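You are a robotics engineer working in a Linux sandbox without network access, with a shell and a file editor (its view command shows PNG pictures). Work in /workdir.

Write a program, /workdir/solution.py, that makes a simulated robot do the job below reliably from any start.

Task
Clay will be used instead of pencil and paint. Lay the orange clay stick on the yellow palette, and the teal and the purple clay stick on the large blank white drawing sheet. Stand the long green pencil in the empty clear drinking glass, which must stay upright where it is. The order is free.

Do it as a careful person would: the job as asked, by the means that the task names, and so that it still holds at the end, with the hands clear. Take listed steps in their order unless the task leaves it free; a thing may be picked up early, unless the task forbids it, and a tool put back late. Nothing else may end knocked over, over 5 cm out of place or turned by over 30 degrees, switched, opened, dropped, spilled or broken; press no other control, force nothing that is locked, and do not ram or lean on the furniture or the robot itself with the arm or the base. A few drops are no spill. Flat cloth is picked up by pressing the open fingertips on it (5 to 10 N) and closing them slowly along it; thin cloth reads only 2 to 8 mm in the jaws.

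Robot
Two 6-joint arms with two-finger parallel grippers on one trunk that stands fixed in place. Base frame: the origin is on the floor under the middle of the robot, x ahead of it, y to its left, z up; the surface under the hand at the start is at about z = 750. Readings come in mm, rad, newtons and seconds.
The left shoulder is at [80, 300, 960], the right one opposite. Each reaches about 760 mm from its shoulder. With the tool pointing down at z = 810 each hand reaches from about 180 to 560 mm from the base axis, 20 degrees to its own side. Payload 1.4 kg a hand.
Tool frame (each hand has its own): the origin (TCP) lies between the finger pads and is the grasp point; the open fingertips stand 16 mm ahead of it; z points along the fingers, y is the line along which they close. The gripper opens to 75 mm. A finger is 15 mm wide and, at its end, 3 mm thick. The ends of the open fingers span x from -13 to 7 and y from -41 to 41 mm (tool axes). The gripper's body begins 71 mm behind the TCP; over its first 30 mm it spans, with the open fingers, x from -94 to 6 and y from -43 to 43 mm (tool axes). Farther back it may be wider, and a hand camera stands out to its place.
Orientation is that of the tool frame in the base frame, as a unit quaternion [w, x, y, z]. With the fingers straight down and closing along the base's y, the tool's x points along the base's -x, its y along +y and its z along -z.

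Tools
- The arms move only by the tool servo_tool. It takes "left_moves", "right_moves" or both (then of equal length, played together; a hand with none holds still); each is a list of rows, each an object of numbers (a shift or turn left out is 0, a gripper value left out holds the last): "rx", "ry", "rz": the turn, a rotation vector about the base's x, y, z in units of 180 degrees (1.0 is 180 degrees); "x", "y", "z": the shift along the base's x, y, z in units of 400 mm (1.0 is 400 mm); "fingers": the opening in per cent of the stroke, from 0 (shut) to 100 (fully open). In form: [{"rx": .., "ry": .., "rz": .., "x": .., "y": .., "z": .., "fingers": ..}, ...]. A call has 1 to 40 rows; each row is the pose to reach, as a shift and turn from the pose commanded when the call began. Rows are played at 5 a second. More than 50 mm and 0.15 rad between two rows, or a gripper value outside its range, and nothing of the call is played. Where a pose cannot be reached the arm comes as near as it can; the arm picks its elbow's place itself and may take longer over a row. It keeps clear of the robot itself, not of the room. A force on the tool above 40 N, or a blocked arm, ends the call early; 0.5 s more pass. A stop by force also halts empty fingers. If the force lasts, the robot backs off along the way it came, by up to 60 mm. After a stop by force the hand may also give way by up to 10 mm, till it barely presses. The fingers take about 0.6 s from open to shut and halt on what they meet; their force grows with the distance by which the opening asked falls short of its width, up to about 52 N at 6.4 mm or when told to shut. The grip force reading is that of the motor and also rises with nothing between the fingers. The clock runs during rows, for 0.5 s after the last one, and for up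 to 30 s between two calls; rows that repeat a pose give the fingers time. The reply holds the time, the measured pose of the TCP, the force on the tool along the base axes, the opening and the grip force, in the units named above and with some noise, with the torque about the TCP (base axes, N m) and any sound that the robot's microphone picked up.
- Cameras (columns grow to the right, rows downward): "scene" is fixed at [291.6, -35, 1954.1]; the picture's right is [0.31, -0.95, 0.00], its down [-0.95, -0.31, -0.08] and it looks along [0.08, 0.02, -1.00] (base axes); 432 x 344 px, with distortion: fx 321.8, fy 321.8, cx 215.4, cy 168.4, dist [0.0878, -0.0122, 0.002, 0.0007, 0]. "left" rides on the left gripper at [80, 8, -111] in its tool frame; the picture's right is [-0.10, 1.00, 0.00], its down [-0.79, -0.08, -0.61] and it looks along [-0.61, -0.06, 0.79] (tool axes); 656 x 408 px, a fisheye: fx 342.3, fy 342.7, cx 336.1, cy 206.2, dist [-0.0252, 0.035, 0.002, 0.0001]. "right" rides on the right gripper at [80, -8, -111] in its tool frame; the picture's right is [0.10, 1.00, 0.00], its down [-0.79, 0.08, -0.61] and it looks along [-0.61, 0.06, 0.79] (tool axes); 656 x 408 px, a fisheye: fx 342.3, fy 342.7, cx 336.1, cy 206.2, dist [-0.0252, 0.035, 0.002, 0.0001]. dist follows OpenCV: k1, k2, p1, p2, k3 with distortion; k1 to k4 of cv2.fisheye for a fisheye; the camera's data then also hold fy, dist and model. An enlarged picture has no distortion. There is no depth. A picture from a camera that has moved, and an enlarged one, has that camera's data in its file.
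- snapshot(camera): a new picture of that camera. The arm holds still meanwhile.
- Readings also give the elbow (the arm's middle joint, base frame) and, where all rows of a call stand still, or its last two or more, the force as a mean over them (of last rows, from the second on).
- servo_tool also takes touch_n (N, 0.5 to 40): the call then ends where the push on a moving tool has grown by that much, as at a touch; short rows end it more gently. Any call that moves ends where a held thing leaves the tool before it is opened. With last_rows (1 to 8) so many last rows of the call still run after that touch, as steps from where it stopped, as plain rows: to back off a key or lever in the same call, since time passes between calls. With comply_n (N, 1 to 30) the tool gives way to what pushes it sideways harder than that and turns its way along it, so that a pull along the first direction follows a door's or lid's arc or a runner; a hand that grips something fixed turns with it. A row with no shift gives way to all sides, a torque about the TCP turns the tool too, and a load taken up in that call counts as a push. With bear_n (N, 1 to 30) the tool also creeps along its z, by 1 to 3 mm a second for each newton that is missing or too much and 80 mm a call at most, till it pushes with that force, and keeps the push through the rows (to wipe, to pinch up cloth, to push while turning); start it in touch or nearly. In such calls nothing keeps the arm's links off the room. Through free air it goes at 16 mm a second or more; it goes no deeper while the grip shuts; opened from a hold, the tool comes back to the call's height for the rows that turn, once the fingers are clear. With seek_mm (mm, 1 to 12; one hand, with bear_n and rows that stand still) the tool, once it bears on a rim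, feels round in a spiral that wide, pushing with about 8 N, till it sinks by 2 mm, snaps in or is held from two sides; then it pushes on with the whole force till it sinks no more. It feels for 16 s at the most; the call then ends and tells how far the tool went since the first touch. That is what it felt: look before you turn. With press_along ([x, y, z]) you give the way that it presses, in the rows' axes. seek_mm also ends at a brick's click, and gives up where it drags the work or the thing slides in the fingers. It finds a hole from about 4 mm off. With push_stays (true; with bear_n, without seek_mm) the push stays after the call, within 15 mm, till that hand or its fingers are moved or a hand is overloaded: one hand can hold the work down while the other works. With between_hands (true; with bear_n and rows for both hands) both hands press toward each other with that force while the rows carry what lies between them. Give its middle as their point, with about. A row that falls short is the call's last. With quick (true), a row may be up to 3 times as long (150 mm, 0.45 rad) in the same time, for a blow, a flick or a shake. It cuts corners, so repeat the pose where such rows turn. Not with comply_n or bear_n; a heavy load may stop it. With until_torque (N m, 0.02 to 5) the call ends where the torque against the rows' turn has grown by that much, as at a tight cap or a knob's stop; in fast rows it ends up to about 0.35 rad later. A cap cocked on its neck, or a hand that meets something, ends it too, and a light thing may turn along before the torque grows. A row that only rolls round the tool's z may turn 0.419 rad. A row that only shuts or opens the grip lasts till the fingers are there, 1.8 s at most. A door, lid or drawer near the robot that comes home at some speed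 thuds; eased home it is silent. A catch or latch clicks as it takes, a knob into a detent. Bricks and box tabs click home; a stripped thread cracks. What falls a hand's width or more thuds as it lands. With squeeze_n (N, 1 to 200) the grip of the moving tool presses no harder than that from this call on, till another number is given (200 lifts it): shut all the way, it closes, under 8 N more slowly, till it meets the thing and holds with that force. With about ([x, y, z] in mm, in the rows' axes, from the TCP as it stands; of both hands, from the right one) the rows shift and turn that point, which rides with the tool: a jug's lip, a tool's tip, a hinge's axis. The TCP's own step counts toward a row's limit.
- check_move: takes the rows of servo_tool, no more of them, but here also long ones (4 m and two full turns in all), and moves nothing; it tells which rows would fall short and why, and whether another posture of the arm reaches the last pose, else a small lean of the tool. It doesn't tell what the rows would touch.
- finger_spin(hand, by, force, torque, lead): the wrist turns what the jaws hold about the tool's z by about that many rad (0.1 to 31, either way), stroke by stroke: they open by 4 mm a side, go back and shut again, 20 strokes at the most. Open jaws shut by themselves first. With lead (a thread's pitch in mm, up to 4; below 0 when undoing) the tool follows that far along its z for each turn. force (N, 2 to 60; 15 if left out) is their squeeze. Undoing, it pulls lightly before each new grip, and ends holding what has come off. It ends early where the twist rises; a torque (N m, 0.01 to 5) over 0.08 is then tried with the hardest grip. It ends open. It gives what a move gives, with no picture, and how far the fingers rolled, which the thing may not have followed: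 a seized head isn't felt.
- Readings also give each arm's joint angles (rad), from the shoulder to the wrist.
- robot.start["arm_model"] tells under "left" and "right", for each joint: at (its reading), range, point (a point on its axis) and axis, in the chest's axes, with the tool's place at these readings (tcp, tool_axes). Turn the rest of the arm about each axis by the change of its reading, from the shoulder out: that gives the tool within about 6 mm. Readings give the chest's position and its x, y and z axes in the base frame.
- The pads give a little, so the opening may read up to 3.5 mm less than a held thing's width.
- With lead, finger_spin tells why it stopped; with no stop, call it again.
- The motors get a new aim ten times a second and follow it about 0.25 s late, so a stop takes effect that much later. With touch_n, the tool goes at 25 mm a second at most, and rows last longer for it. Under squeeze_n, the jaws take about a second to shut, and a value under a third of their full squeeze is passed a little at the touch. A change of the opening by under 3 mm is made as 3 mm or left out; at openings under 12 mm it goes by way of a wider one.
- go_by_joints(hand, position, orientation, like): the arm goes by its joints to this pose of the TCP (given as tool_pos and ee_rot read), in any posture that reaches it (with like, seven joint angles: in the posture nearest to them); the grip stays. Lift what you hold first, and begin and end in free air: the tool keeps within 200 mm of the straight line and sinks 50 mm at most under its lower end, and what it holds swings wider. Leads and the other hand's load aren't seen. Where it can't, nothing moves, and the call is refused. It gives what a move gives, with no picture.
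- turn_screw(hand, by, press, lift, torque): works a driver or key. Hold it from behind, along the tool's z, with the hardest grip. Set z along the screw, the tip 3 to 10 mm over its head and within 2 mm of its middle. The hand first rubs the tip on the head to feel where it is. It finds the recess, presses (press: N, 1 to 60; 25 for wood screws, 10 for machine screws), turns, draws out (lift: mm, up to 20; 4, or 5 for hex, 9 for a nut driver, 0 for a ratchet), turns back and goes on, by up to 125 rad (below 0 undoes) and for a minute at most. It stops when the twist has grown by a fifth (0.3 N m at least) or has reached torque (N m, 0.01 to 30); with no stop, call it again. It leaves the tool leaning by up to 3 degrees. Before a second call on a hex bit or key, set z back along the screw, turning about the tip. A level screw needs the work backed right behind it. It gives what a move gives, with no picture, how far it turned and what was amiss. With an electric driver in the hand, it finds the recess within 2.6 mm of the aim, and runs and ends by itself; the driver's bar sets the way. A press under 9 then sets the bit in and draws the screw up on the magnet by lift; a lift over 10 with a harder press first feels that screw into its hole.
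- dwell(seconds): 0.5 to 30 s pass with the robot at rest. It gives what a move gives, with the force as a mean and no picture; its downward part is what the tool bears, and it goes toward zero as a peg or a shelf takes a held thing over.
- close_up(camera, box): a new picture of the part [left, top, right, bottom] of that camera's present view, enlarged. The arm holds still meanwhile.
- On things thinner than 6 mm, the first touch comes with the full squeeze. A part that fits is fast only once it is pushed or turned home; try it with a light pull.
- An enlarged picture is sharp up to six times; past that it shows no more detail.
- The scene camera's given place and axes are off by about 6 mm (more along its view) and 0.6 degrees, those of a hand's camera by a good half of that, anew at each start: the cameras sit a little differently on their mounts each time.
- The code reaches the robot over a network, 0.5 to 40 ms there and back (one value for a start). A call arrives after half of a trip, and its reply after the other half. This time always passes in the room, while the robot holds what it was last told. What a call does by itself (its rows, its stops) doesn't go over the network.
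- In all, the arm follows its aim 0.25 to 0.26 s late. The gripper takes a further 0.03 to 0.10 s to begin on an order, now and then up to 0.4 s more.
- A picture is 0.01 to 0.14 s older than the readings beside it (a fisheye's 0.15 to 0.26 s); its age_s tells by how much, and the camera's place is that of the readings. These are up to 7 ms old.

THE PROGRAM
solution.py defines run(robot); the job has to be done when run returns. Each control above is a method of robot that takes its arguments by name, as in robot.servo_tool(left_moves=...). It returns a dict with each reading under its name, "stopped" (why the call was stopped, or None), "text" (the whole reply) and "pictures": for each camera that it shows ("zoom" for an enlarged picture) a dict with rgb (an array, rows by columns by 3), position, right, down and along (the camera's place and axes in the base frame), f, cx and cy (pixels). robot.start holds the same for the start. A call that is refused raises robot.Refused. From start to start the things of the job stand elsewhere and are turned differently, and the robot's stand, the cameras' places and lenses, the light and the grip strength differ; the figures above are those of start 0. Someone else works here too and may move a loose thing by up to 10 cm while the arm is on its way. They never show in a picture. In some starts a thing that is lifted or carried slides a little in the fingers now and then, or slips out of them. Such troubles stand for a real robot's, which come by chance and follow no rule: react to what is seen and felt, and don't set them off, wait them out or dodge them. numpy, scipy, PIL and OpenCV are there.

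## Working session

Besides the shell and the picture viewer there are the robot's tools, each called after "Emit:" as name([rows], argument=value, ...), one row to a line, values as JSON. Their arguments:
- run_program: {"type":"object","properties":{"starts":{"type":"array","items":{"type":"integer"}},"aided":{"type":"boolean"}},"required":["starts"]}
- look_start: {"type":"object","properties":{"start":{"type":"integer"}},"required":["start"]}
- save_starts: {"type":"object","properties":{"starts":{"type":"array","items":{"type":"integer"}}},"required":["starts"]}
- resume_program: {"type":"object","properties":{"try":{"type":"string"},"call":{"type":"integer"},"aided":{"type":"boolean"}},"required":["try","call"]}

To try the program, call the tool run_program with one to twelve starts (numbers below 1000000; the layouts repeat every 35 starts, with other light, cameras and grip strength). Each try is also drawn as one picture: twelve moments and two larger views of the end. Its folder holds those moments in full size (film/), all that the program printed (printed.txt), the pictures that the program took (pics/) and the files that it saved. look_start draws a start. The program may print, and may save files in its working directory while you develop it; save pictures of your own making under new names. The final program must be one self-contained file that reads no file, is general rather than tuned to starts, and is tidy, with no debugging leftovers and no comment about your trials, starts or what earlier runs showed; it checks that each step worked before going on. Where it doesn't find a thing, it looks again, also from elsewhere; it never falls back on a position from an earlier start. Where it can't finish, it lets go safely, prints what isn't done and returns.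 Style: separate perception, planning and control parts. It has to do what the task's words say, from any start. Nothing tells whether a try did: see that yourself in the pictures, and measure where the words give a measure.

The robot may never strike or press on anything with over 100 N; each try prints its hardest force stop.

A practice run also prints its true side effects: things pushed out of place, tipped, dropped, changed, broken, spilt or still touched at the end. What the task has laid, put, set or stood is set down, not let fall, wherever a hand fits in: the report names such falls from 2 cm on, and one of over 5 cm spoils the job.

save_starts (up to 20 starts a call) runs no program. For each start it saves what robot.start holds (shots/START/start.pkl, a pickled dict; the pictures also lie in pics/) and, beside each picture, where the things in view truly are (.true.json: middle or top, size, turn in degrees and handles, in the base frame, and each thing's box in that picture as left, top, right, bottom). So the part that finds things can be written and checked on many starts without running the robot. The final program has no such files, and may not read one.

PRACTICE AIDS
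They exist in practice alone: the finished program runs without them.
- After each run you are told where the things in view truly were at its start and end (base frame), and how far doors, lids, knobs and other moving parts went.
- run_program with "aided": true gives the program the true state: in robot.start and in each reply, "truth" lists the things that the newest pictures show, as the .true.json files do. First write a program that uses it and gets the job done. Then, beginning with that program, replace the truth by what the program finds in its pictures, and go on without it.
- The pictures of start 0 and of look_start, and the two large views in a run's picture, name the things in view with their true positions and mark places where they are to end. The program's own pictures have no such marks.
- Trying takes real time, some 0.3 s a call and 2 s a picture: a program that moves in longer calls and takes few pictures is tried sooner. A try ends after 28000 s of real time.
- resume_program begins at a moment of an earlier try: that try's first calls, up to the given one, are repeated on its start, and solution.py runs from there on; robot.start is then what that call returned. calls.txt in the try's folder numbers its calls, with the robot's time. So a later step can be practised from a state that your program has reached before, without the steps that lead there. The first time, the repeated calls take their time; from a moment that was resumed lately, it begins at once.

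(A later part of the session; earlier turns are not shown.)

```bash
cd /workdir && cat src/00_base.py src/20_arm.py src/21_planning.py
```

```text
"""Lay three clay sticks on the palette and the drawing sheet, and stand the pencil in the glass.

Lengths are in mm, angles in rad, and positions in the robot's base frame.
"""
from collections import Counter
from dataclasses import dataclass, field, replace
from itertools import product

import cv2
import numpy as np
from scipy import ndimage
from scipy.optimize import least_squares
from scipy.spatial.transform import Rotation, Slerp

HANDS = ("left", "right")
UP = np.array([0.0, 0.0, 1.0])
LEVEL = np.array([1.0, 1.0, 0.0])
TOOL_DOWN = np.diag([-1.0, 1.0, -1.0])
FULL_OPENING = 75.0
PLATE = np.array([[-70.0, -415.0, 825.0], [170.0, 415.0, 893.0]])

GOALS = {"orange": "palette", "teal": "sheet", "purple": "sheet", "green": "glass"}
TABLE_Z = 750.0
STICK_SIZE = (70.0, 19.0, 10.0)
STICK_ON_EDGE = (70.0, 10.0, 19.0)
PENCIL_SIZE = (187.0, 8.0, 7.0)
PENCIL_GREEN = 149.0
SHEET_SIZE = (297.0, 210.0)
PALETTE_HEIGHT = 12.0
GLASS_RADIUS, GLASS_TAPER, GLASS_HEIGHT, GLASS_FLOOR = 31.0, 0.04, 132.0, 9.0
JUG_RADIUS, JUG_HANDLE, JUG_HEIGHT = 45.0, 45.0, 130.0


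class Trouble(Exception):
    """A step did not work out; the job has to be looked at afresh."""


def norm(v):
    return np.linalg.norm(v, axis=-1)


def unit(v):
    return v / np.maximum(norm(v), 1e-9)[..., None]


def turn(vector):
    """Rotation matrices for rotation vectors."""
    return Rotation.from_rotvec(vector).as_matrix()


def turn_about(axis, angle):
    return turn(np.multiply.outer(angle, np.eye(3)["xyz".index(axis)]))


def turn_vector(matrix):
    return Rotation.from_matrix(matrix).as_rotvec()


def heading(angle):
    """Horizontal unit vectors."""
    return np.stack([np.cos(angle), np.sin(angle), np.zeros_like(angle)], -1)


def azimuth_of(v):
    return np.arctan2(v[..., 1], v[..., 0])


def beyond(*excess):
    """The signed distance from a shape, given how far a point lies outside it in perpendicular directions."""
    excess = np.stack(np.broadcast_arrays(*excess), -1)
    return norm(np.maximum(excess, 0)) + np.minimum(excess.max(-1), 0)


def box_distance(points, box):
    return beyond(*np.moveaxis(abs(points - box.mean(0)) - np.ptp(box, axis=0) / 2, -1, 0))


def combinations(*values):
    """One array for each argument; together they run through every combination."""
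    return [grid.ravel() for grid in np.meshgrid(*values, indexing="ij")]


@dataclass(frozen=True)
class Pose:
    """A position and a rotation matrix, or arrays of them."""
    p: np.ndarray
    R: np.ndarray

    def __getitem__(self, index):
        return Pose(self.p[index], self.R[index])

    @classmethod
    def joined(cls, *paths):
        return cls(np.concatenate([np.reshape(path.p, (-1, 3)) for path in paths]),
                   np.concatenate([np.reshape(path.R, (-1, 3, 3)) for path in paths]))

    def turn_from(self, other):
        return turn_vector(self.R @ np.swapaxes(other.R, -1, -2))

    def shifted(self, shift):
        p = self.p + shift
        return Pose(p, np.broadcast_to(self.R, p.shape + (3,)))

    def to_base(self, point):
        return self.p + self.R @ point

    def to_tool(self, point):
        return self.R.T @ (point - self.p)


@dataclass(frozen=True)
class Bar:
    """A clay stick or the pencil; its size is length, width and height."""
    centre: np.ndarray
    axis: np.ndarray
    size: tuple

    def at(self, along):
        return self.centre + np.multiply.outer(along, self.axis)

    def points(self, count=9):
        return self.at(np.linspace(-0.5, 0.5, count) * self.size[0])

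    def distance(self, points):
        """The level distance from a bar that lies flat."""
        offsets = points - self.centre
        return beyond(abs(offsets @ self.axis) - self.size[0] / 2,
                      abs(offsets @ np.cross(UP, self.axis)) - self.size[1] / 2)

    def shifted(self, shift):
        return replace(self, centre=self.centre + shift)

    def facing(self, direction):
        return self if self.axis @ direction >= 0 else replace(self, axis=-self.axis)

    def in_tool(self, pose):
        return Bar(pose.to_tool(self.centre), pose.R.T @ self.axis, self.size)

    def in_base(self, pose):
        return Bar(pose.to_base(self.centre), pose.R @ self.axis, self.size)


@dataclass(frozen=True)
class Vessel:
    """An upright round thing that narrows from its rim downward by taper mm a mm."""
    foot: np.ndarray
    radius: float
    height: float
    taper: float = 0.0

    @property
    def rim(self):
        return self.foot + self.height * UP

    @property
    def with_pencil(self):
        """The room that a pencil may take up when it leans in this vessel."""
        return Vessel(self.foot, 2 * self.radius, GLASS_FLOOR + PENCIL_SIZE[0], 0.4)

    def rim_points(self, count=16):
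        return self.rim + self.radius * heading(np.arange(count) * 2 * np.pi / count)

    def distance(self, points):
        above = points[..., 2] - self.rim[2]
        return beyond(norm((points - self.foot)[..., :2]) - self.radius - self.taper * np.minimum(above, 0), above)

    def shifted(self, shift):
        return replace(self, foot=self.foot + shift)


@dataclass(frozen=True)
class Grid:
    """Square cells on a level plane. Rows run along x, columns along y."""
    corner: np.ndarray
    step: float

    def point(self, index):
        return self.corner + self.step * np.asarray(index, float) @ np.eye(3)[:2]

    def cells(self, shape):
        return self.point(np.moveaxis(np.indices(shape), 0, -1))

    def sample(self, layer, points):
        index = np.clip(np.round((points - self.corner)[..., :2] / self.step), 0, np.array(layer.shape) - 1).astype(int)
        return layer[index[..., 0], index[..., 1]]


@dataclass(frozen=True)
class Area:
    """A level surface; depth holds each cell's distance from its edge, negative outside."""
    grid: Grid
    depth: np.ndarray

    @property
    def z(self):
        return self.grid.corner[2]

    @property
    def middle(self):
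        return self.grid.point(np.argwhere(self.depth >= self.depth.max() - 2).mean(0))

    def margin(self, points):
        return self.grid.sample(self.depth, points)

    def deep_points(self, spacing, depth):
        stride = max(int(spacing / self.grid.step), 1)
        return self.grid.point(np.argwhere(self.depth[::stride, ::stride] >= depth) * stride)

    def shifted(self, shift):
        return replace(self, grid=Grid(self.grid.corner + shift, self.grid.step))


# ---------------------------------------------------------------- planning: the arm

# Cuts through a finger in the tool frame: z, lowest x, highest x, thickness.
FINGER_SECTIONS = ((16, -13, 7, 3), (0, -22, 7, 7), (-16, -34, 8, 12), (-32, -46, 8, 18), (-46, -86, 9, 25),
                   (-60, -88, 10, 30))
FINGERTIP = np.array([[-13.0, 0.0, 16.0], [7.0, 0.0, 16.0]])
PINCH = np.array([-3.0, 0.0, 11.0])
# The hand's camera, and the middle of the part of its view that the fingers leave free.
HAND_CAMERA, CLEAR_RAY = np.array([80.0, 0.0, -111.0]), np.array([-0.36, 0.0, 0.933])
# Balls along the arm: link, share of its length, radius.
ARM_BALLS = ([(0, share, 45) for share in (0.4, 0.6, 0.8)] + [(1, 0.0, 55)]
             + [(1, share, 42) for share in (0.2, 0.4, 0.6, 0.8)]
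             + [(2, 0.0, 48), (2, 0.5, 45), (3, 0.0, 38), (3, 0.5, 36), (3, 1.0, 36)])
# A few balls (x, y, z, radius) that enclose the whole hand.
HAND_HULL = np.array([[-10, 0, -15, 58], [-44, 0, -70, 85], [-44, 0, -130, 45], [20, 0, -125, 30], [80, 0, -122, 35]])


class Arm:
    """Kinematics and shape of one arm.

    A posture holds the azimuth, the upper arm's dip, the elbow's bend and the wrist's pitch, swing and roll.
    Points in the arm's vertical plane are complex numbers: radius + 1j * height.
    """

    def __init__(self, start, hand):
        model = start["arm_model"][hand]
        used = [i for i, (low, high) in enumerate(model["range"]) if high > low]
        chest = np.array(start["chest axes"]).T
        joints = np.array(model["point"])[used] @ chest.T + start["chest position"]
        axes = np.array(model["axis"])[used] @ chest.T
        tool = Pose(chest @ model["tcp"] + start["chest position"], chest @ np.array(model["tool_axes"]).T)
        self.hand = hand
        self.side = 1.0 if hand == "left" else -1.0
        self.base = joints[0] * LEVEL
        self.wrist = tool.to_tool(joints[5] + axes[5] * ((joints[4] - joints[5]) @ axes[5]))
        azimuth, wrist, pitch, _, _ = self._wrist_angles(tool)
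        self.shoulder, elbow, knuckle = (joints[1:4] - self.base) @ heading(azimuth) + 1j * joints[1:4, 2]
        self.upper, self.fore = abs(elbow - self.shoulder), abs(knuckle - elbow)
        self.link = (wrist - knuckle) * np.exp(-1j * pitch)
        signs = np.sign([axes[0, 2], 1, 1, 1, -axes[4] @ tool.R[:, 0], axes[5] @ tool.R[:, 2]])
        travel = np.array(model["range"])[used] - np.array(model["at"])[used, None]
        self.limits = np.sort(self._solve(tool)[0][:, None] + signs[:, None] * travel)

    def _wrist_angles(self, pose):
        wrist = pose.to_base(self.wrist) - self.base
        azimuth = azimuth_of(wrist)
        out, fingers = heading(azimuth), pose.R[..., 2]
        swing = np.arcsin(np.clip((fingers * np.cross(UP, out)).sum(-1), -1, 1))
        pitch = np.arctan2((fingers * out).sum(-1), -fingers[..., 2])
        hinge = out * np.cos(pitch)[..., None] + UP * np.sin(pitch)[..., None]
        roll = np.arctan2((hinge * pose.R[..., 1]).sum(-1), -(hinge * pose.R[..., 0]).sum(-1))
        return azimuth, norm(wrist[..., :2]) + 1j * wrist[..., 2], pitch, swing, roll

    def _solve(self, pose):
        azimuth, wrist, pitch, swing, roll = self._wrist_angles(pose)
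        span = wrist - self.link * np.exp(1j * pitch) - self.shoulder
        cosine = (abs(span) ** 2 - self.upper ** 2 - self.fore ** 2) / (2 * self.upper * self.fore)
        bend = np.arccos(np.clip(cosine, -1, 1))
        rise = np.angle(span) + np.arctan2(self.fore * np.sin(bend), self.upper + self.fore * np.cos(bend))
        return np.stack([azimuth, -rise, bend, rise - bend - pitch, swing, roll], -1), abs(cosine) < 1

    def posture(self, pose):
        return self._solve(pose)[0]

    def slack(self, posture):
        """The angle left to the nearest joint limit, to the stretched elbow or to the wrist's singularity."""
        to_limit = np.minimum(posture - self.limits[:, 0], self.limits[:, 1] - posture).min(-1)
        return np.minimum(to_limit, np.minimum(posture[..., 2] - 0.3, 1.4 - abs(posture[..., 4])))

    def reach(self, pose):
        """The slack at these poses; negative where they are out of reach."""
        posture, solved = self._solve(pose)
        return np.where(solved, self.slack(posture), -1.0)

    def _chain(self, posture):
        azimuth, dip, bend, flex = np.moveaxis(posture[..., :4], -1, 0)
        pitch = -dip - bend - flex
        elbow = self.shoulder + self.upper * np.exp(-1j * dip)
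        knuckle = elbow + self.fore * np.exp(-1j * (dip + bend))
        wrist = knuckle + self.link * np.exp(1j * pitch)
        plane = np.stack([self.shoulder + 0 * elbow, elbow, knuckle, wrist, wrist + 70 * np.exp(1j * pitch)], -1)
        return self.base + plane.real[..., None] * heading(azimuth)[..., None, :] + plane.imag[..., None] * UP, pitch

    def pose(self, posture):
        chain, pitch = self._chain(posture)
        R = (turn_about("z", posture[..., 0]) @ turn_about("y", -pitch) @ turn_about("x", posture[..., 4])
             @ TOOL_DOWN @ turn_about("z", posture[..., 5]))
        return Pose(chain[..., 3, :] - R @ self.wrist, R)

    @staticmethod
    def finger_points(gap):
        """For each finger, points on its faces in the tool frame."""
        return np.array([[(x, side * (gap / 2 + y), z) for z, back, front, thick in FINGER_SECTIONS for y in (0, thick)
                          for x in np.linspace(back, front, 2 + int((front - back) / 22))] for side in (-1, 1)])

    def hand_balls(self, gap, load=None):
        """Rows (x, y, z, radius) in the tool frame that outline the hand, its camera and a bar that it holds."""
        balls = [(*point, 0) for point in self.finger_points(gap).reshape(-1, 3)]
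        balls += [(x, y, z, 0) for x, y, z in product(np.linspace(-98, 10, 5), (-45, 0, 45), (-62, -90))]
        balls += [(-44, 0, z, 31) for z in (-105, -135)] + [(-86, 0, -98, 16)]
        balls += [(x, self.side * x / 10, -125, 6) for x in (0, 20, 40, 60)] + [(87, self.side * 8, -122, 17)]
        if load:
            balls += [(*point, load.size[2] / 2) for point in load.points(int(load.size[0] / 12))]
        return np.array(balls, float)

    def balls(self, posture, in_tool):
        """Centres and radii of the given balls in the tool frame, followed by balls along the arm's links."""
        chain, _ = self._chain(posture)
        pose = self.pose(posture)
        hand = pose.p[..., None, :] + in_tool[:, :3] @ np.swapaxes(pose.R, -1, -2)
        link, share, radii = np.array(ARM_BALLS).T
        first, second = chain[..., link.astype(int), :], chain[..., link.astype(int) + 1, :]
        return np.concatenate([hand, first + (second - first) * share[:, None]], -2), np.r_[in_tool[:, 3], radii]

    @staticmethod
    def own_clearance(centres, radii):
        """The gap between the hand and the upper arm, given the result of balls."""
        hand = slice(-len(ARM_BALLS))
        upper = [i - len(ARM_BALLS) for i, (link, _, _) in enumerate(ARM_BALLS) if link == 0]
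        gaps = norm(centres[..., hand, None, :] - centres[..., None, upper, :]) - radii[hand, None] - radii[upper]
        return gaps.min((-2, -1))


# ---------------------------------------------------------------- planning: grips, goals and routes

MAST = Vessel(np.array([0.0, 0.0, PLATE[1, 2]]), 40.0, 1000.0)
OWN_LANE, NEAR_THINGS = 430.0, 270.0
LOW_CLUTTER = 20.0
CARRY_HEIGHT = 40.0
HIGH_HOVER, LOW_HOVER = 70.0, 14.0
PENCIL_SLIDE, PENCIL_RELEASE = PENCIL_SIZE[0] / 2 - 32.0, 50.0
STICK_SLIDES = (0.0, -8.0, 8.0, -15.0, 15.0, -20.0, 20.0, -24.0, 24.0)
STICK_YAWS = np.radians([0, -14, 14, -28, 28])
GRIP_PITCHES = np.radians([0, -12, -24, 12, 22, 32, 40])
GRIP_ROLLS = np.radians([0, -7, 7, -13, 13])
# The room between each finger and the bar, and what so little room costs.
FINGER_MARGINS = ((13.0, 0.0), (9.0, 0.7), (6.0, 2.0))
SEAT_LEANS = np.radians([0, -6, 6, -11, 11])
ABOVE_RIM, ARRIVAL = 32.0, 15.0 * UP
PARK_HEIGHT = 985.0
LEAST_SLACK = 0.05
SHARES = np.linspace(0, 1, 25)[:, None]


def shortfall(value, good, bad, weight=1.0):
    """A cost that is zero at good and beyond, rises to the weight at bad, and is infinite past that."""
    return np.where(value < bad, np.inf, weight * (np.maximum(good - value, 0) / (good - bad)) ** 2)


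def sight_gaps(camera, points, centres, radii):
    """For each point, by how much its line of sight to the camera misses the balls."""
    rays = unit(camera - points)[..., None, :, :]
    offsets = centres[..., None, :] - points[..., None, :, :]
    along = np.maximum((offsets * rays).sum(-1, keepdims=True), 0)
< truncated lines 367-472 >
...floor."""
        depth = share * (ABOVE_RIM + glass.height - GLASS_FLOOR) - ABOVE_RIM
        lean, across = self.lean + (1 - share) * self.tilt, unit(np.cross(load.axis, [0.0, 1.0, 0.0]))
        R = (turn(lean) @ tool_rotation(self.azimuth + (1 - share) * self.swing)
             @ np.array([np.cross(across, load.axis), across, load.axis]))
        low_end = glass.rim - depth * UP - np.cross(lean, 0.4 * max(depth, 0) * UP)
        return Pose(low_end - R @ load.at(load.size[0] / 2), R)


@dataclass(frozen=True)
class Goal:
    cost: float
    pose: Pose


def cheapest(costs, poses):
    return Goal(costs.min(), poses[costs.argmin()]) if len(costs) and np.isfinite(costs.min()) else None


class Planner:
    """Plans for one arm while the other stands still. Till the glass is found, all below its height is solid."""

    def __init__(self, arm, other_balls, camera, scene):
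        self.arm, self.other_balls, self.camera, self.scene = arm, other_balls, camera, scene
        self.vessels, self.landmarks = [MAST, *scene.vessels()], scene.landmarks()
        self.floor = TABLE_Z + LOW_CLUTTER + (0.0 if scene.glass else GLASS_HEIGHT)

    def clearance(self, centres, radii):
        """From tall things, from the robot itself, and from the unknown space away from the job."""
        gaps = [vessel.distance(centres) for vessel in self.vessels] + [box_distance(centres, PLATE) + 8]
        gaps += [norm(centres - centre) - radius for centre, radius in zip(*self.other_balls)]
        known = [OWN_LANE - abs(centres[..., 1])] + [NEAR_THINGS - norm((centres - point)[..., :2])
                                                     for point in self.landmarks]
        return (np.min([*gaps, np.max(known, 0)], 0) - radii).min(-1)

    def clearance_at(self, poses, in_tool, wanted=True):
        """The clearance at each of the wanted poses; those out of reach have none."""
        result = np.zeros(len(poses.p))
        reached = (self.arm.reach(poses) > 0) & wanted
        if reached.any():
            result[reached] = self.clearance(*self.arm.balls(self.arm.posture(poses[reached]), in_tool))
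        return result

    def reach_cost(self, *poses):
        return shortfall(np.min([self.arm.reach(pose) for pose in poses], 0), 0.4, LEAST_SLACK, 5)

    def picks(self, colour):
        """Ways to take that bar, the cheapest first, one for each pitch and end."""
        bar, palette, picks = self.scene.bars[colour], self.scene.areas.get("palette"), {}
        surface = palette.z if palette and palette.margin(bar.centre) > 0 else TABLE_Z
        for side, yaw in product((bar, replace(bar, axis=-bar.axis)), [0.0] if colour == "green" else STICK_YAWS):
            for margin, margin_cost in FINGER_MARGINS:
                slides = [PENCIL_SLIDE, -PENCIL_SLIDE] if colour == "green" else STICK_SLIDES
                grips = Grip(*combinations(slides, GRIP_PITCHES, GRIP_ROLLS, [yaw], [margin]))
                costs, clearance = self.grip_costs(colour, side, grips, surface)
                for i in np.flatnonzero(np.isfinite(costs)):
                    kind = (grips.pitch[i], grips.slide[i] if colour == "green" else 0)
                    if kind not in picks or costs[i] + margin_cost < picks[kind].cost:
                        picks[kind] = Pick(costs[i] + margin_cost, colour, self.arm.hand, side, grips[i], surface,
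                                           clearance[i])
        return sorted(picks.values(), key=lambda pick: pick.cost)

    def grip_costs(self, colour, bar, grips, surface):
        """Costs and clearances of grips that share one opening."""
        poses, opening = grips.pose(bar.centre, azimuth_of(bar.axis), surface), grips[0].opening(bar.size)
        costs = (self.reach_cost(poses, hover(poses, HIGH_HOVER), poses.shifted(CARRY_HEIGHT * UP))
                 + (grips.pitch / 0.6) ** 2 + (grips.yaw / 0.25) ** 2)
        costs += (grips.roll / 0.06) ** 2 if colour == "green" else (grips.roll / 0.09) ** 2 + (grips.slide / 16) ** 2
        tips = [poses.to_base([x, side * (gap / 2 + 2), 16])
                for x, side, gap in product((-13, -3, 7), (-1, 1), (opening, bar.size[1]))]
        costs += shortfall(np.maximum(self.scene.gap_to_others(np.array(tips), colour).min(0), -4), 12, -4, 12)
        if grips.yaw[0]:
            ends = [poses.to_base(PINCH) + (end - grips.slide)[:, None] * heading(azimuth_of(bar.axis) + grips.yaw)
                    for end in np.linspace(-0.5, 0.5, 3) * bar.size[0]]
            room = np.min([vessel.distance(np.array(ends)).min(0) for vessel in self.vessels], 0) - bar.size[1] / 2
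            costs += shortfall(room, 15, 3, 3)
        open_to, balls = np.isfinite(costs), self.arm.hand_balls(opening)
        clearance = np.minimum(self.clearance_at(poses, balls, open_to),
                               self.clearance_at(hover(poses, LOW_HOVER), balls, open_to))
        arriving = self.clearance_at(hover(poses, HIGH_HOVER), self.arm.hand_balls(opening + 20), clearance > 4)
        return costs + shortfall(clearance, 50, 4, 14) + shortfall(arriving, 60, 12, 7), clearance

    def spot(self, pick, area):
        """The pose at which the picked bar lies on the area, well inside it and apart from other things."""
        colour, grip, size, coming_from = pick.colour, pick.grip, pick.bar.size, pick.pose
        centres = area.deep_points(18, max(area.depth.max() - 70, 35))
        index, azimuth = combinations(np.arange(len(centres)), np.radians(np.arange(0, 360, 15)))
        poses = grip.squared.pose(centres[index], azimuth, area.z)
        outline = centres[index] + np.linspace(-0.5, 0.5, 5)[:, None, None] * size[0] * heading(azimuth)
        others = [bar.distance(outline).min(0) for other, bar in self.scene.bars.items() if other != colour]
        if area.z == TABLE_Z:
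            others.append(-self.scene.clutter.margin(outline).max(0))
        costs = (self.reach_cost(poses, poses.shifted(CARRY_HEIGHT * UP))
                 + shortfall(area.margin(outline).min(0), 70, 20, 6) + sum(shortfall(gap, 50, 22, 5) for gap in others)
                 + norm(poses.p - coming_from.p) / 400 + norm(poses.turn_from(coming_from)) / 4)
        best = np.argsort(costs)[:300]
        clearance = self.clearance_at(poses[best], self.arm.hand_balls(size[1] + 18))
        return cheapest(costs[best] + shortfall(clearance, 60, 20, 8), poses[best])

    def sight_cost(self, poses, load):
        """What speaks against these poses if the scene camera is to show the pencil's low end and the rim."""
        centres, radii = self.arm.balls(self.arm.posture(poses), self.arm.hand_balls(load.size[1]))
        low_green = poses.to_base(load.at(PENCIL_GREEN / 2))[:, None]
        end_gap = sight_gaps(self.camera, low_green, centres, radii)[:, 0]
        rim_seen = (sight_gaps(self.camera, self.scene.glass.rim_points(12), centres, radii) > 14).mean(-1)
        return shortfall(end_gap, 32, 13, 5) + shortfall(rim_seen, 0.8, 0.0, 4)

    def seats(self, load):
        """The ways to hold a pencil that stands on the glass's floor, and their costs."""
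        azimuth, *lean = combinations(np.radians(np.arange(0, 360, 7.5)), *[SEAT_LEANS] * 2, [0.0])
        seats = Insertion(azimuth, np.stack(lean, -1))
        seated = seats.pose(load, self.scene.glass, 1.0)
        raised, drawn_back = withdrawal(seated)
        costs = self.reach_cost(seated, raised, drawn_back) + shortfall(-norm(seats.lean), 0.0, -0.23, 8)
        for poses, least in ((seated, 2), (drawn_back, 8)):
            clearance = self.clearance_at(poses, self.arm.hand_balls(PENCIL_RELEASE), np.isfinite(costs))
            costs += shortfall(clearance, 35, least, 4)
        return seats, costs

    def insertions(self, load):
        """Pairs of cost and way to bring the pencil into the glass, the cheapest first."""
        glass, (seats, costs) = self.scene.glass, self.seats(load)
        index, swing, *tilt = combinations(np.argsort(costs)[:80], np.radians([0, -15, 15]),
                                           *[np.radians([0, -10, 10, -20, 20])] * 2, [0.0])
        ways = Insertion(seats.azimuth[index], seats.lean[index], swing, np.stack(tilt, -1))
        above = ways.pose(load, glass, 0.0)
        costs = (costs[index] + self.reach_cost(above, above.shifted(ARRIVAL), ways.pose(load, glass, 0.5))
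                 + (norm(ways.tilt) / 0.22) ** 2 + (swing / 0.3) ** 2)
        best = np.argsort(costs)[:600]
        ways, above = ways[best], above[best]
        costs = (costs[best] + self.sight_cost(above, load)
                 + shortfall(self.clearance_at(above, self.arm.hand_balls(0.0)), 50, 20, 3))
        return [(costs[i], ways[i]) for i in np.argsort(costs) if np.isfinite(costs[i])]

    def finish_cost(self, pick):
        """What it costs to bring the bar to its goal after this pick."""
        if not self.scene.has(GOALS[pick.colour]):
            return np.inf
        if pick.colour == "green":
            return min((cost for cost, _ in self.insertions(pick.grip.load(pick.bar.size))), default=np.inf)
        spot = self.spot(pick, self.scene.areas[GOALS[pick.colour]])
        return spot.cost if spot else np.inf

    def best_pick(self, colour, handicap, to_beat):
        """The pick that is cheapest together with what follows it and with its handicap."""
        best = None
        picks = [replace(pick, cost=pick.cost + handicap(pick)) for pick in self.picks(colour)]
        for pick in sorted(picks, key=lambda pick: pick.cost):
            if pick.cost >= to_beat:
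                break
            cost = pick.cost + self.finish_cost(pick)
            if cost < to_beat:
                best, to_beat = replace(pick, cost=cost), cost
        return best

    def parking_poses(self, radii):
        radius, azimuth = combinations(radii, np.radians(np.arange(-80, 81, 16)))
        return Pose(self.arm.base + radius[:, None] * heading(azimuth) + PARK_HEIGHT * UP, tool_rotation(azimuth))

    def hiding(self, poses, points):
        """The share of the points that the arm hides from the scene camera."""
        return (sight_gaps(self.camera, points, *self.arm.balls(self.arm.posture(poses), HAND_HULL)) < 12).mean(-1)

    def way_to_park(self, start, points, in_tool):
        """The route to a drawn-in pose that hides few of the points; none if the arm is as well off where it is."""
        poses = self.parking_poses([150.0, 210.0])
        hiding = self.hiding(poses, points)
        costs = (40 * hiding + abs(self.arm.posture(poses)[:, 0]) / 3 + self.reach_cost(poses) / 5
                 + shortfall(self.clearance_at(poses, in_tool), 50, 22, 3))
        parked = start.p[2] > PARK_HEIGHT - 25 and norm((start.p - self.arm.base) * LEVEL) < 230
        for i in np.argsort(costs)[:min(6, np.isfinite(costs).sum())]:
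            if parked and self.hiding(start, points) <= hiding[i]:
                break
            legs = self.route(start, poses[i], in_tool)
            if legs:
                return legs
        return []

    def lookout(self, point, earlier):
        """A pose from which the hand's camera shows that point beyond the fingertips, unlike the earlier poses."""
        distance, *degrees = combinations([420, 360, 300], range(0, 360, 15), range(-20, 51, 10), range(-20, 21, 10))
        R = tool_rotation(*np.radians(degrees))
        rays = R @ CLEAR_RAY
        poses = Pose(point - distance[:, None] * rays - R @ HAND_CAMERA, R)
        likeness = [(R[:, :, 1] @ pose.R[:, 1]) ** 2 for pose in earlier]
        costs = (self.reach_cost(poses) / 2 + shortfall(-rays[:, 2], 1.0, 0.7, 6) + (R[:, 2, 1] / 0.3) ** 2
                 + (420 - distance) / 35 + sum(3 * like + 3 * like ** 6 for like in likeness))
        clearance = self.clearance_at(poses, self.arm.hand_balls(FULL_OPENING), np.isfinite(costs))
        return cheapest(costs + shortfall(clearance, 70, 30, 4), poses)

    def plain_routes(self, start, goal):
        """Routes of three legs: up, across and down."""
        first, last = self.arm.posture(start), self.arm.posture(goal)
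        swept = self.arm.pose(first + (last - first) * SHARES)
        way = goal.p - start.p
        inward = unit((self.arm.base - (start.p + goal.p) / 2) * LEVEL)
        sideways = np.cross(UP, unit(way * LEVEL))
        bulges = [np.zeros(3)] + [size * sideways for size in (60, -60, 130, -130)] + [90 * inward, 180 * inward]
        heights = [0.0] + [z for z in (830, 880, 940, 1000, 1060, 1120) if z > min(start.p[2], goal.p[2]) + 15]
        for line, bulge, height in product((start.p + way * SHARES, swept.p), bulges, heights):
            up, down = (max(height - end.p[2], 0) * UP for end in (start, goal))
            across = line + up + (down - up) * SHARES + np.sin(np.pi * SHARES) * bulge
            yield [start.shifted(up * SHARES[::4]), Pose(across, swept.R), goal.shifted(down * SHARES[::-4])]

    def bent_routes(self, start, goal):
        """Routes on which each joint swings out in its own way."""
        first, last = self.arm.posture(start), self.arm.posture(goal)
        waves = np.sin(np.pi * SHARES * [1, 2]) * [0.35, 0.12]
        for sizes in np.random.default_rng(0).normal(size=(1500, 2, len(first))):
            yield [self.arm.pose(first + (last - first) * SHARES + waves @ sizes)]

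    def route(self, start, goal, in_tool, lift_cost=0.0):
        """Legs of poses that lead clear of everything, or None."""
        for routes in (self.plain_routes, self.bent_routes):
            options, best = [], (np.inf, None)
            for legs in routes(start, goal):
                path = Pose.joined(*legs)
                lift = path.p[:, 2].max() - max(start.p[2], goal.p[2])
                options.append((norm(np.diff(path.p, axis=0)).sum() + lift_cost * lift, path, legs))
            for cost, path, legs in sorted(options, key=lambda option: option[0]):
                if cost < best[0]:
                    best = min(best, (cost + self.route_risk(path, in_tool), legs), key=lambda option: option[0])
            if best[1]:
                return best[1]
        return None

    def route_risk(self, poses, in_tool):
        """A cost, in mm of way, for coming near to things; infinite if the poses can't be followed."""
        slack, posture = self.arm.reach(poses), self.arm.posture(poses)
        if slack.min() < min(LEAST_SLACK, slack[0] - 0.01) or abs(np.diff(posture, axis=0)).max() > 0.5:
            return np.inf
        centres, radii = self.arm.balls(posture, in_tool)
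        clearance = self.clearance(centres, radii)
        height = (centres[..., 2] - radii).min(-1) - self.floor
        limits = ((clearance, 20), (height, 12), (self.arm.own_clearance(centres, radii), 12))
        if any(gap.min() < min(least, gap[0] - 3, gap[-1] - 3) for gap, least in limits):
            return np.inf
        lacks = np.maximum([(55 - clearance) / 15, (0.2 - slack) / 0.1, (16 - height) / 5], 0)
        return (lacks ** 2).sum(0)[1:] @ norm(np.diff(centres, axis=0)).max(-1)
```

```bash
cd /workdir && sed -n 25,140p src/21_planning.py
```

```text
    """A cost that is zero at good and beyond, rises to the weight at bad, and is infinite past that."""
    return np.where(value < bad, np.inf, weight * (np.maximum(good - value, 0) / (good - bad)) ** 2)


def sight_gaps(camera, points, centres, radii):
    """For each point, by how much its line of sight to the camera misses the balls."""
    rays = unit(camera - points)[..., None, :, :]
    offsets = centres[..., None, :] - points[..., None, :, :]
    along = np.maximum((offsets * rays).sum(-1, keepdims=True), 0)
    return (norm(offsets - along * rays) - radii[:, None]).min(-2)


def tool_rotation(azimuth, pitch=0.0, roll=0.0):
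    """Fingers down and the hand's camera behind them, seen along the azimuth; pitch tips the fingers forward."""
    return turn_about("z", azimuth) @ turn_about("x", roll) @ turn_about("y", -pitch) @ TOOL_DOWN


def hover(pose, distance):
    """A little higher, and drawn back along the fingers."""
    return pose.shifted(12 * UP - distance * pose.R[..., 2])


def withdrawal(pose):
    """The poses by which the hand leaves a pencil that stands in the glass: up from the rim, and then back."""
    return pose.shifted(25 * UP), pose.shifted(35 * UP - 75 * unit(pose.R[..., 2] * LEVEL))


@dataclass(frozen=True)
class Grip:
    """How the fingers take a bar that lies flat; the hand's camera is on the side away from the bar's axis.

    Roll and yaw keep the hand off an obstacle; the closing fingers then square the bar.
    """
    slide: float
    pitch: float
    roll: float = 0.0
    yaw: float = 0.0
    margin: float = 0.0

    def __getitem__(self, index):
        return Grip(self.slide[index], self.pitch[index], self.roll[index], self.yaw[index], self.margin[index])

    @property
    def squared(self):
        return Grip(self.slide, self.pitch)

    def opening(self, size):
        return size[1] / np.cos(self.yaw) + 22 * abs(np.tan(self.yaw)) + 2 * self.margin

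    def pose(self, centre, azimuth, surface):
        """The pose with the fingertips level with the surface."""
        R = tool_rotation(azimuth + self.yaw, self.pitch, self.roll)
        p = (centre + np.asarray(self.slide)[..., None] * heading(azimuth) - R @ PINCH) * LEVEL
        return Pose(p + (surface - (R[..., 2, :] @ FINGERTIP.T).min(-1))[..., None] * UP, R)

    def load(self, size):
        """The bar in the tool frame once the fingers have squared it, its axis pointing to the longer end."""
        bar = Bar(size[2] / 2 * UP, heading(0.0 if self.slide < 0 else np.pi), size)
        return bar.in_tool(self.squared.pose(np.zeros(3), np.array(0.0), 0.0))


@dataclass(frozen=True)
class Pick:
    cost: float
    colour: str
    hand: str
    bar: Bar
    grip: Grip
    surface: float
    clearance: float

    @property
    def pose(self):
        return self.grip.pose(self.bar.centre, azimuth_of(self.bar.axis), self.surface)

    @property
    def opening(self):
        return self.grip.opening(self.bar.size)

    @property
    def kind(self):
        return self.colour, self.hand, round(self.grip.pitch, 2)

    def taken_at(self, pose):
        return replace(self, grip=replace(self.grip, slide=(pose.to_base(PINCH) - self.bar.centre) @ self.bar.axis))

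    def brought_onto(self, surface, camera):
        """The pick that lies on that surface, and in the same direction from the camera."""
        point = self.bar.at(self.grip.slide)
        shift = onto_plane(camera, point, surface + self.bar.size[2] / 2) - point
        return replace(self, bar=self.bar.shifted(shift), surface=surface)

    def is_met_at(self, pose):
        """Whether fingers at that pose stand on both sides of the right part of the bar."""
        miss = pose.to_base(PINCH) - self.pose.to_base(PINCH)
        return (abs(miss @ self.bar.axis) < (6.0 if abs(self.grip.slide) > 12 else 10.0)
                and abs(miss @ np.cross(UP, self.bar.axis)) < max(self.grip.margin - 3, 3.5) and -14 < miss[2] < 7)


@dataclass(frozen=True)
class Insertion:
    """How a held pencil goes into the glass: the hand's turn round it, and its lean as a rotation vector.

    Above the glass, swing and tilt are added to these; they fade as the pencil sinks.
    """
    azimuth: np.ndarray
    lean: np.ndarray
    swing: np.ndarray = 0.0
    tilt: np.ndarray = 0.0

    def __getitem__(self, index):
        return Insertion(self.azimuth[index], self.lean[index], self.swing[index], self.tilt[index])

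    def pose(self, load, glass, share):
        """The hand's pose at that share of the way from above the rim to the glass's floor."""
        depth = share * (ABOVE_RIM + glass.height - GLASS_FLOOR) - ABOVE_RIM
```

```bash
cd /workdir && cat src/30_control.py
```

```text
# ---------------------------------------------------------------- control

FREE_STEP, CARRY_STEP, FINE_STEP, TURN_STEP = 32.0, 20.0, 8.0, 0.1
FEEL_STEP, LIGHT_TOUCH, FIRM_TOUCH = 3.0, 2.0, 4.5
STICK_SQUEEZE, PENCIL_SQUEEZE = 5.0, 20.0
RELEASE = 15.0
MOST_OVERDRIVE = 30.0


class Link:
    """The connection to the robot, with its newest readings."""

    def __init__(self, robot):
        self.robot, self.readings = robot, robot.start

    def wait(self, seconds):
        self.readings = self.robot.dwell(seconds=seconds)

    def servo(self, **arguments):
        try:
            self.readings = self.robot.servo_tool(**arguments)
        except self.robot.Refused as refusal:
            raise Trouble(f"a move was refused: {refusal}") from refusal
        if self.readings["stopped"]:
            raise Trouble(f"a move was stopped: {self.readings['stopped']}")


def resampled(path, step):
    """The path in even steps that are short enough for rows, beginning with its first pose."""
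    effort = np.maximum(norm(np.diff(path.p, axis=0)) / step, norm(path[1:].turn_from(path[:-1])) / TURN_STEP)
    along = np.r_[0, np.cumsum(effort + 1e-4)]
    marks = np.linspace(0, along[-1], int(np.ceil(along[-1])) + 1)
    return Pose(np.stack([np.interp(marks, along, values) for values in path.p.T], -1),
                Slerp(along, Rotation.from_matrix(path.R))(marks).as_matrix())


class Hand:
    """Moves one hand. The soft arm lags behind its commands, so every move is reckoned from the measured pose.

    The overdrive is how far the command has gone on downward while the hand stood; freed, the hand would sink by that.
    """

    def __init__(self, link, name):
        self.link, self.name, self.arm = link, name, Arm(link.robot.start, name)
        self.load = None
        self.overdrive = 0.0

    @property
    def pose(self):
        w, x, y, z = self.link.readings[f"{self.name}_ee_rot"]
        return Pose(np.array(self.link.readings[f"{self.name}_tool_pos"], float),
                    Rotation.from_quat([x, y, z, w]).as_matrix())

    @property
    def gap(self):
        return self.link.readings[f"{self.name}_finger_gap"]

    @property
    def squeezes(self):
        return self.link.readings[f"{self.name}_gripper_force"] > 1.0

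    @property
    def upward_force(self):
        return self.link.readings[f"{self.name}_wrist_force"][2]

    @property
    def outline(self):
        return self.arm.hand_balls(self.gap, self.load)

    def balls(self, in_tool):
        return self.arm.balls(self.arm.posture(self.pose), in_tool)

    def holds(self, bar):
        return 2.5 < self.gap < max(bar.size[1:]) + 5

    def _play(self, rows, **options):
        self.link.servo(**{f"{self.name}_moves": rows}, **options)
        if self.load and not self.holds(self.load):
            raise Trouble("the load has left the fingers")

    def follow(self, path, step=None):
        poses = resampled(Pose.joined(self.pose, path), step or (CARRY_STEP if self.load else FREE_STEP))
        for first in range(0, len(poses.p) - 1, 40):
            part = poses[first + 1:first + 41]
            values = np.hstack([(part.p - poses.p[first]) / 400, part.turn_from(poses[first]) / np.pi])
            self._play([dict(zip(("x", "y", "z", "rx", "ry", "rz"), row)) for row in values.tolist()])
        risen = self.pose.p[2] - poses.p[0, 2]
        self.overdrive = max(max(self.overdrive - 2 * abs(risen), 0.0) + self.pose.p[2] - poses.p[-1, 2], 0.0)

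    def shift(self, shift):
        self.follow(self.pose.shifted(shift), FINE_STEP)

    def ease_off(self):
        self.shift(self.overdrive * UP)

    def travel(self, legs):
        for leg in legs:
            if norm(np.ptp(leg.p, axis=0)) > 3 or norm(leg[-1].turn_from(leg[0])) > 0.03:
                self.follow(leg)
        if legs and not self.is_at(legs[-1][-1], 35):
            raise Trouble("the hand did not arrive")

    def is_at(self, goal, tolerance):
        lever = max(norm(self.load.points()).max(), 80.0) if self.load else 80.0
        return norm(goal.p - self.pose.p) < tolerance and norm(goal.turn_from(self.pose)) < tolerance / lever

    def settle(self, goal, tolerance, limit=12.0):
        """Go straight to a pose nearby, and correct what friction leaves; a miss by over the limit is trouble."""
        for _ in range(4):
            if self.is_at(goal, tolerance) or (self.overdrive > MOST_OVERDRIVE and goal.p[2] < self.pose.p[2]):
                break
            self.follow(goal, FINE_STEP)
        if not self.is_at(goal, limit):
            self.ease_off()
            raise Trouble("the hand does not get to its place")

    def touch_down(self, goal, press, deepest):
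        """Sink onto whatever lies at about the goal, till the command is so many mm ahead of the hand.

        Friction also halts the hand, and shows as a force; so a halt counts later if it is early or the force is low.
        Returns how far above the goal the hand was stopped; it goes no farther below it than the given depth.
        """
        self.settle(goal.shifted(10 * UP), 3.5, limit=18.0)
        pressed = 0.0
        for _ in range(30):
            before, force = self.pose.p, self.upward_force
            height = before[2] - goal.p[2]
            early = np.clip(height - 1, 0, 7)
            enough = min(press, early) if force > 5.5 else press + early if force > 2.5 else 18.0
            if pressed >= enough or height < -deepest:
                break
            self.shift(-FEEL_STEP * UP + (0.0 if pressed else 0.5) * (goal.p - before) * LEVEL)
            sunk = max(before[2] - self.pose.p[2], 0)
            pressed = pressed + FEEL_STEP - sunk if sunk < FEEL_STEP / 2 and self.upward_force > 0.3 else 0.0
        self.ease_off()
        return height

    def lift(self):
        self.settle(self.pose.shifted(CARRY_HEIGHT * UP), 7)

    def rise_to(self, z):
        """Creep up till the hand is no lower than that."""
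        for _ in range(4):
            if self.pose.p[2] < z:
                self.shift(2.0 * UP)

    def set_opening(self, opening):
        self.load = None
        self._play([{"fingers": 100 * min(opening / FULL_OPENING, 1.0)}])

    def release(self):
        """Open a little. Fingers that catch in a hollow on the way close halfway again, so as not to lift it."""
        before = self.gap
        self.set_opening(before + RELEASE)
        if self.gap < min(before + RELEASE, FULL_OPENING) - 3:
            self.set_opening((before + self.gap) / 2)

    def grip(self, load):
        squeeze = PENCIL_SQUEEZE if load.size == PENCIL_SIZE else STICK_SQUEEZE
        for _ in range(4):
            before = self.gap
            self._play([{"fingers": 0.0}], squeeze_n=squeeze)
            if before - self.gap < 1.0:
                break
        if not self.holds(load):
            raise Trouble("the fingers did not get hold of it")
        self.load = load
```

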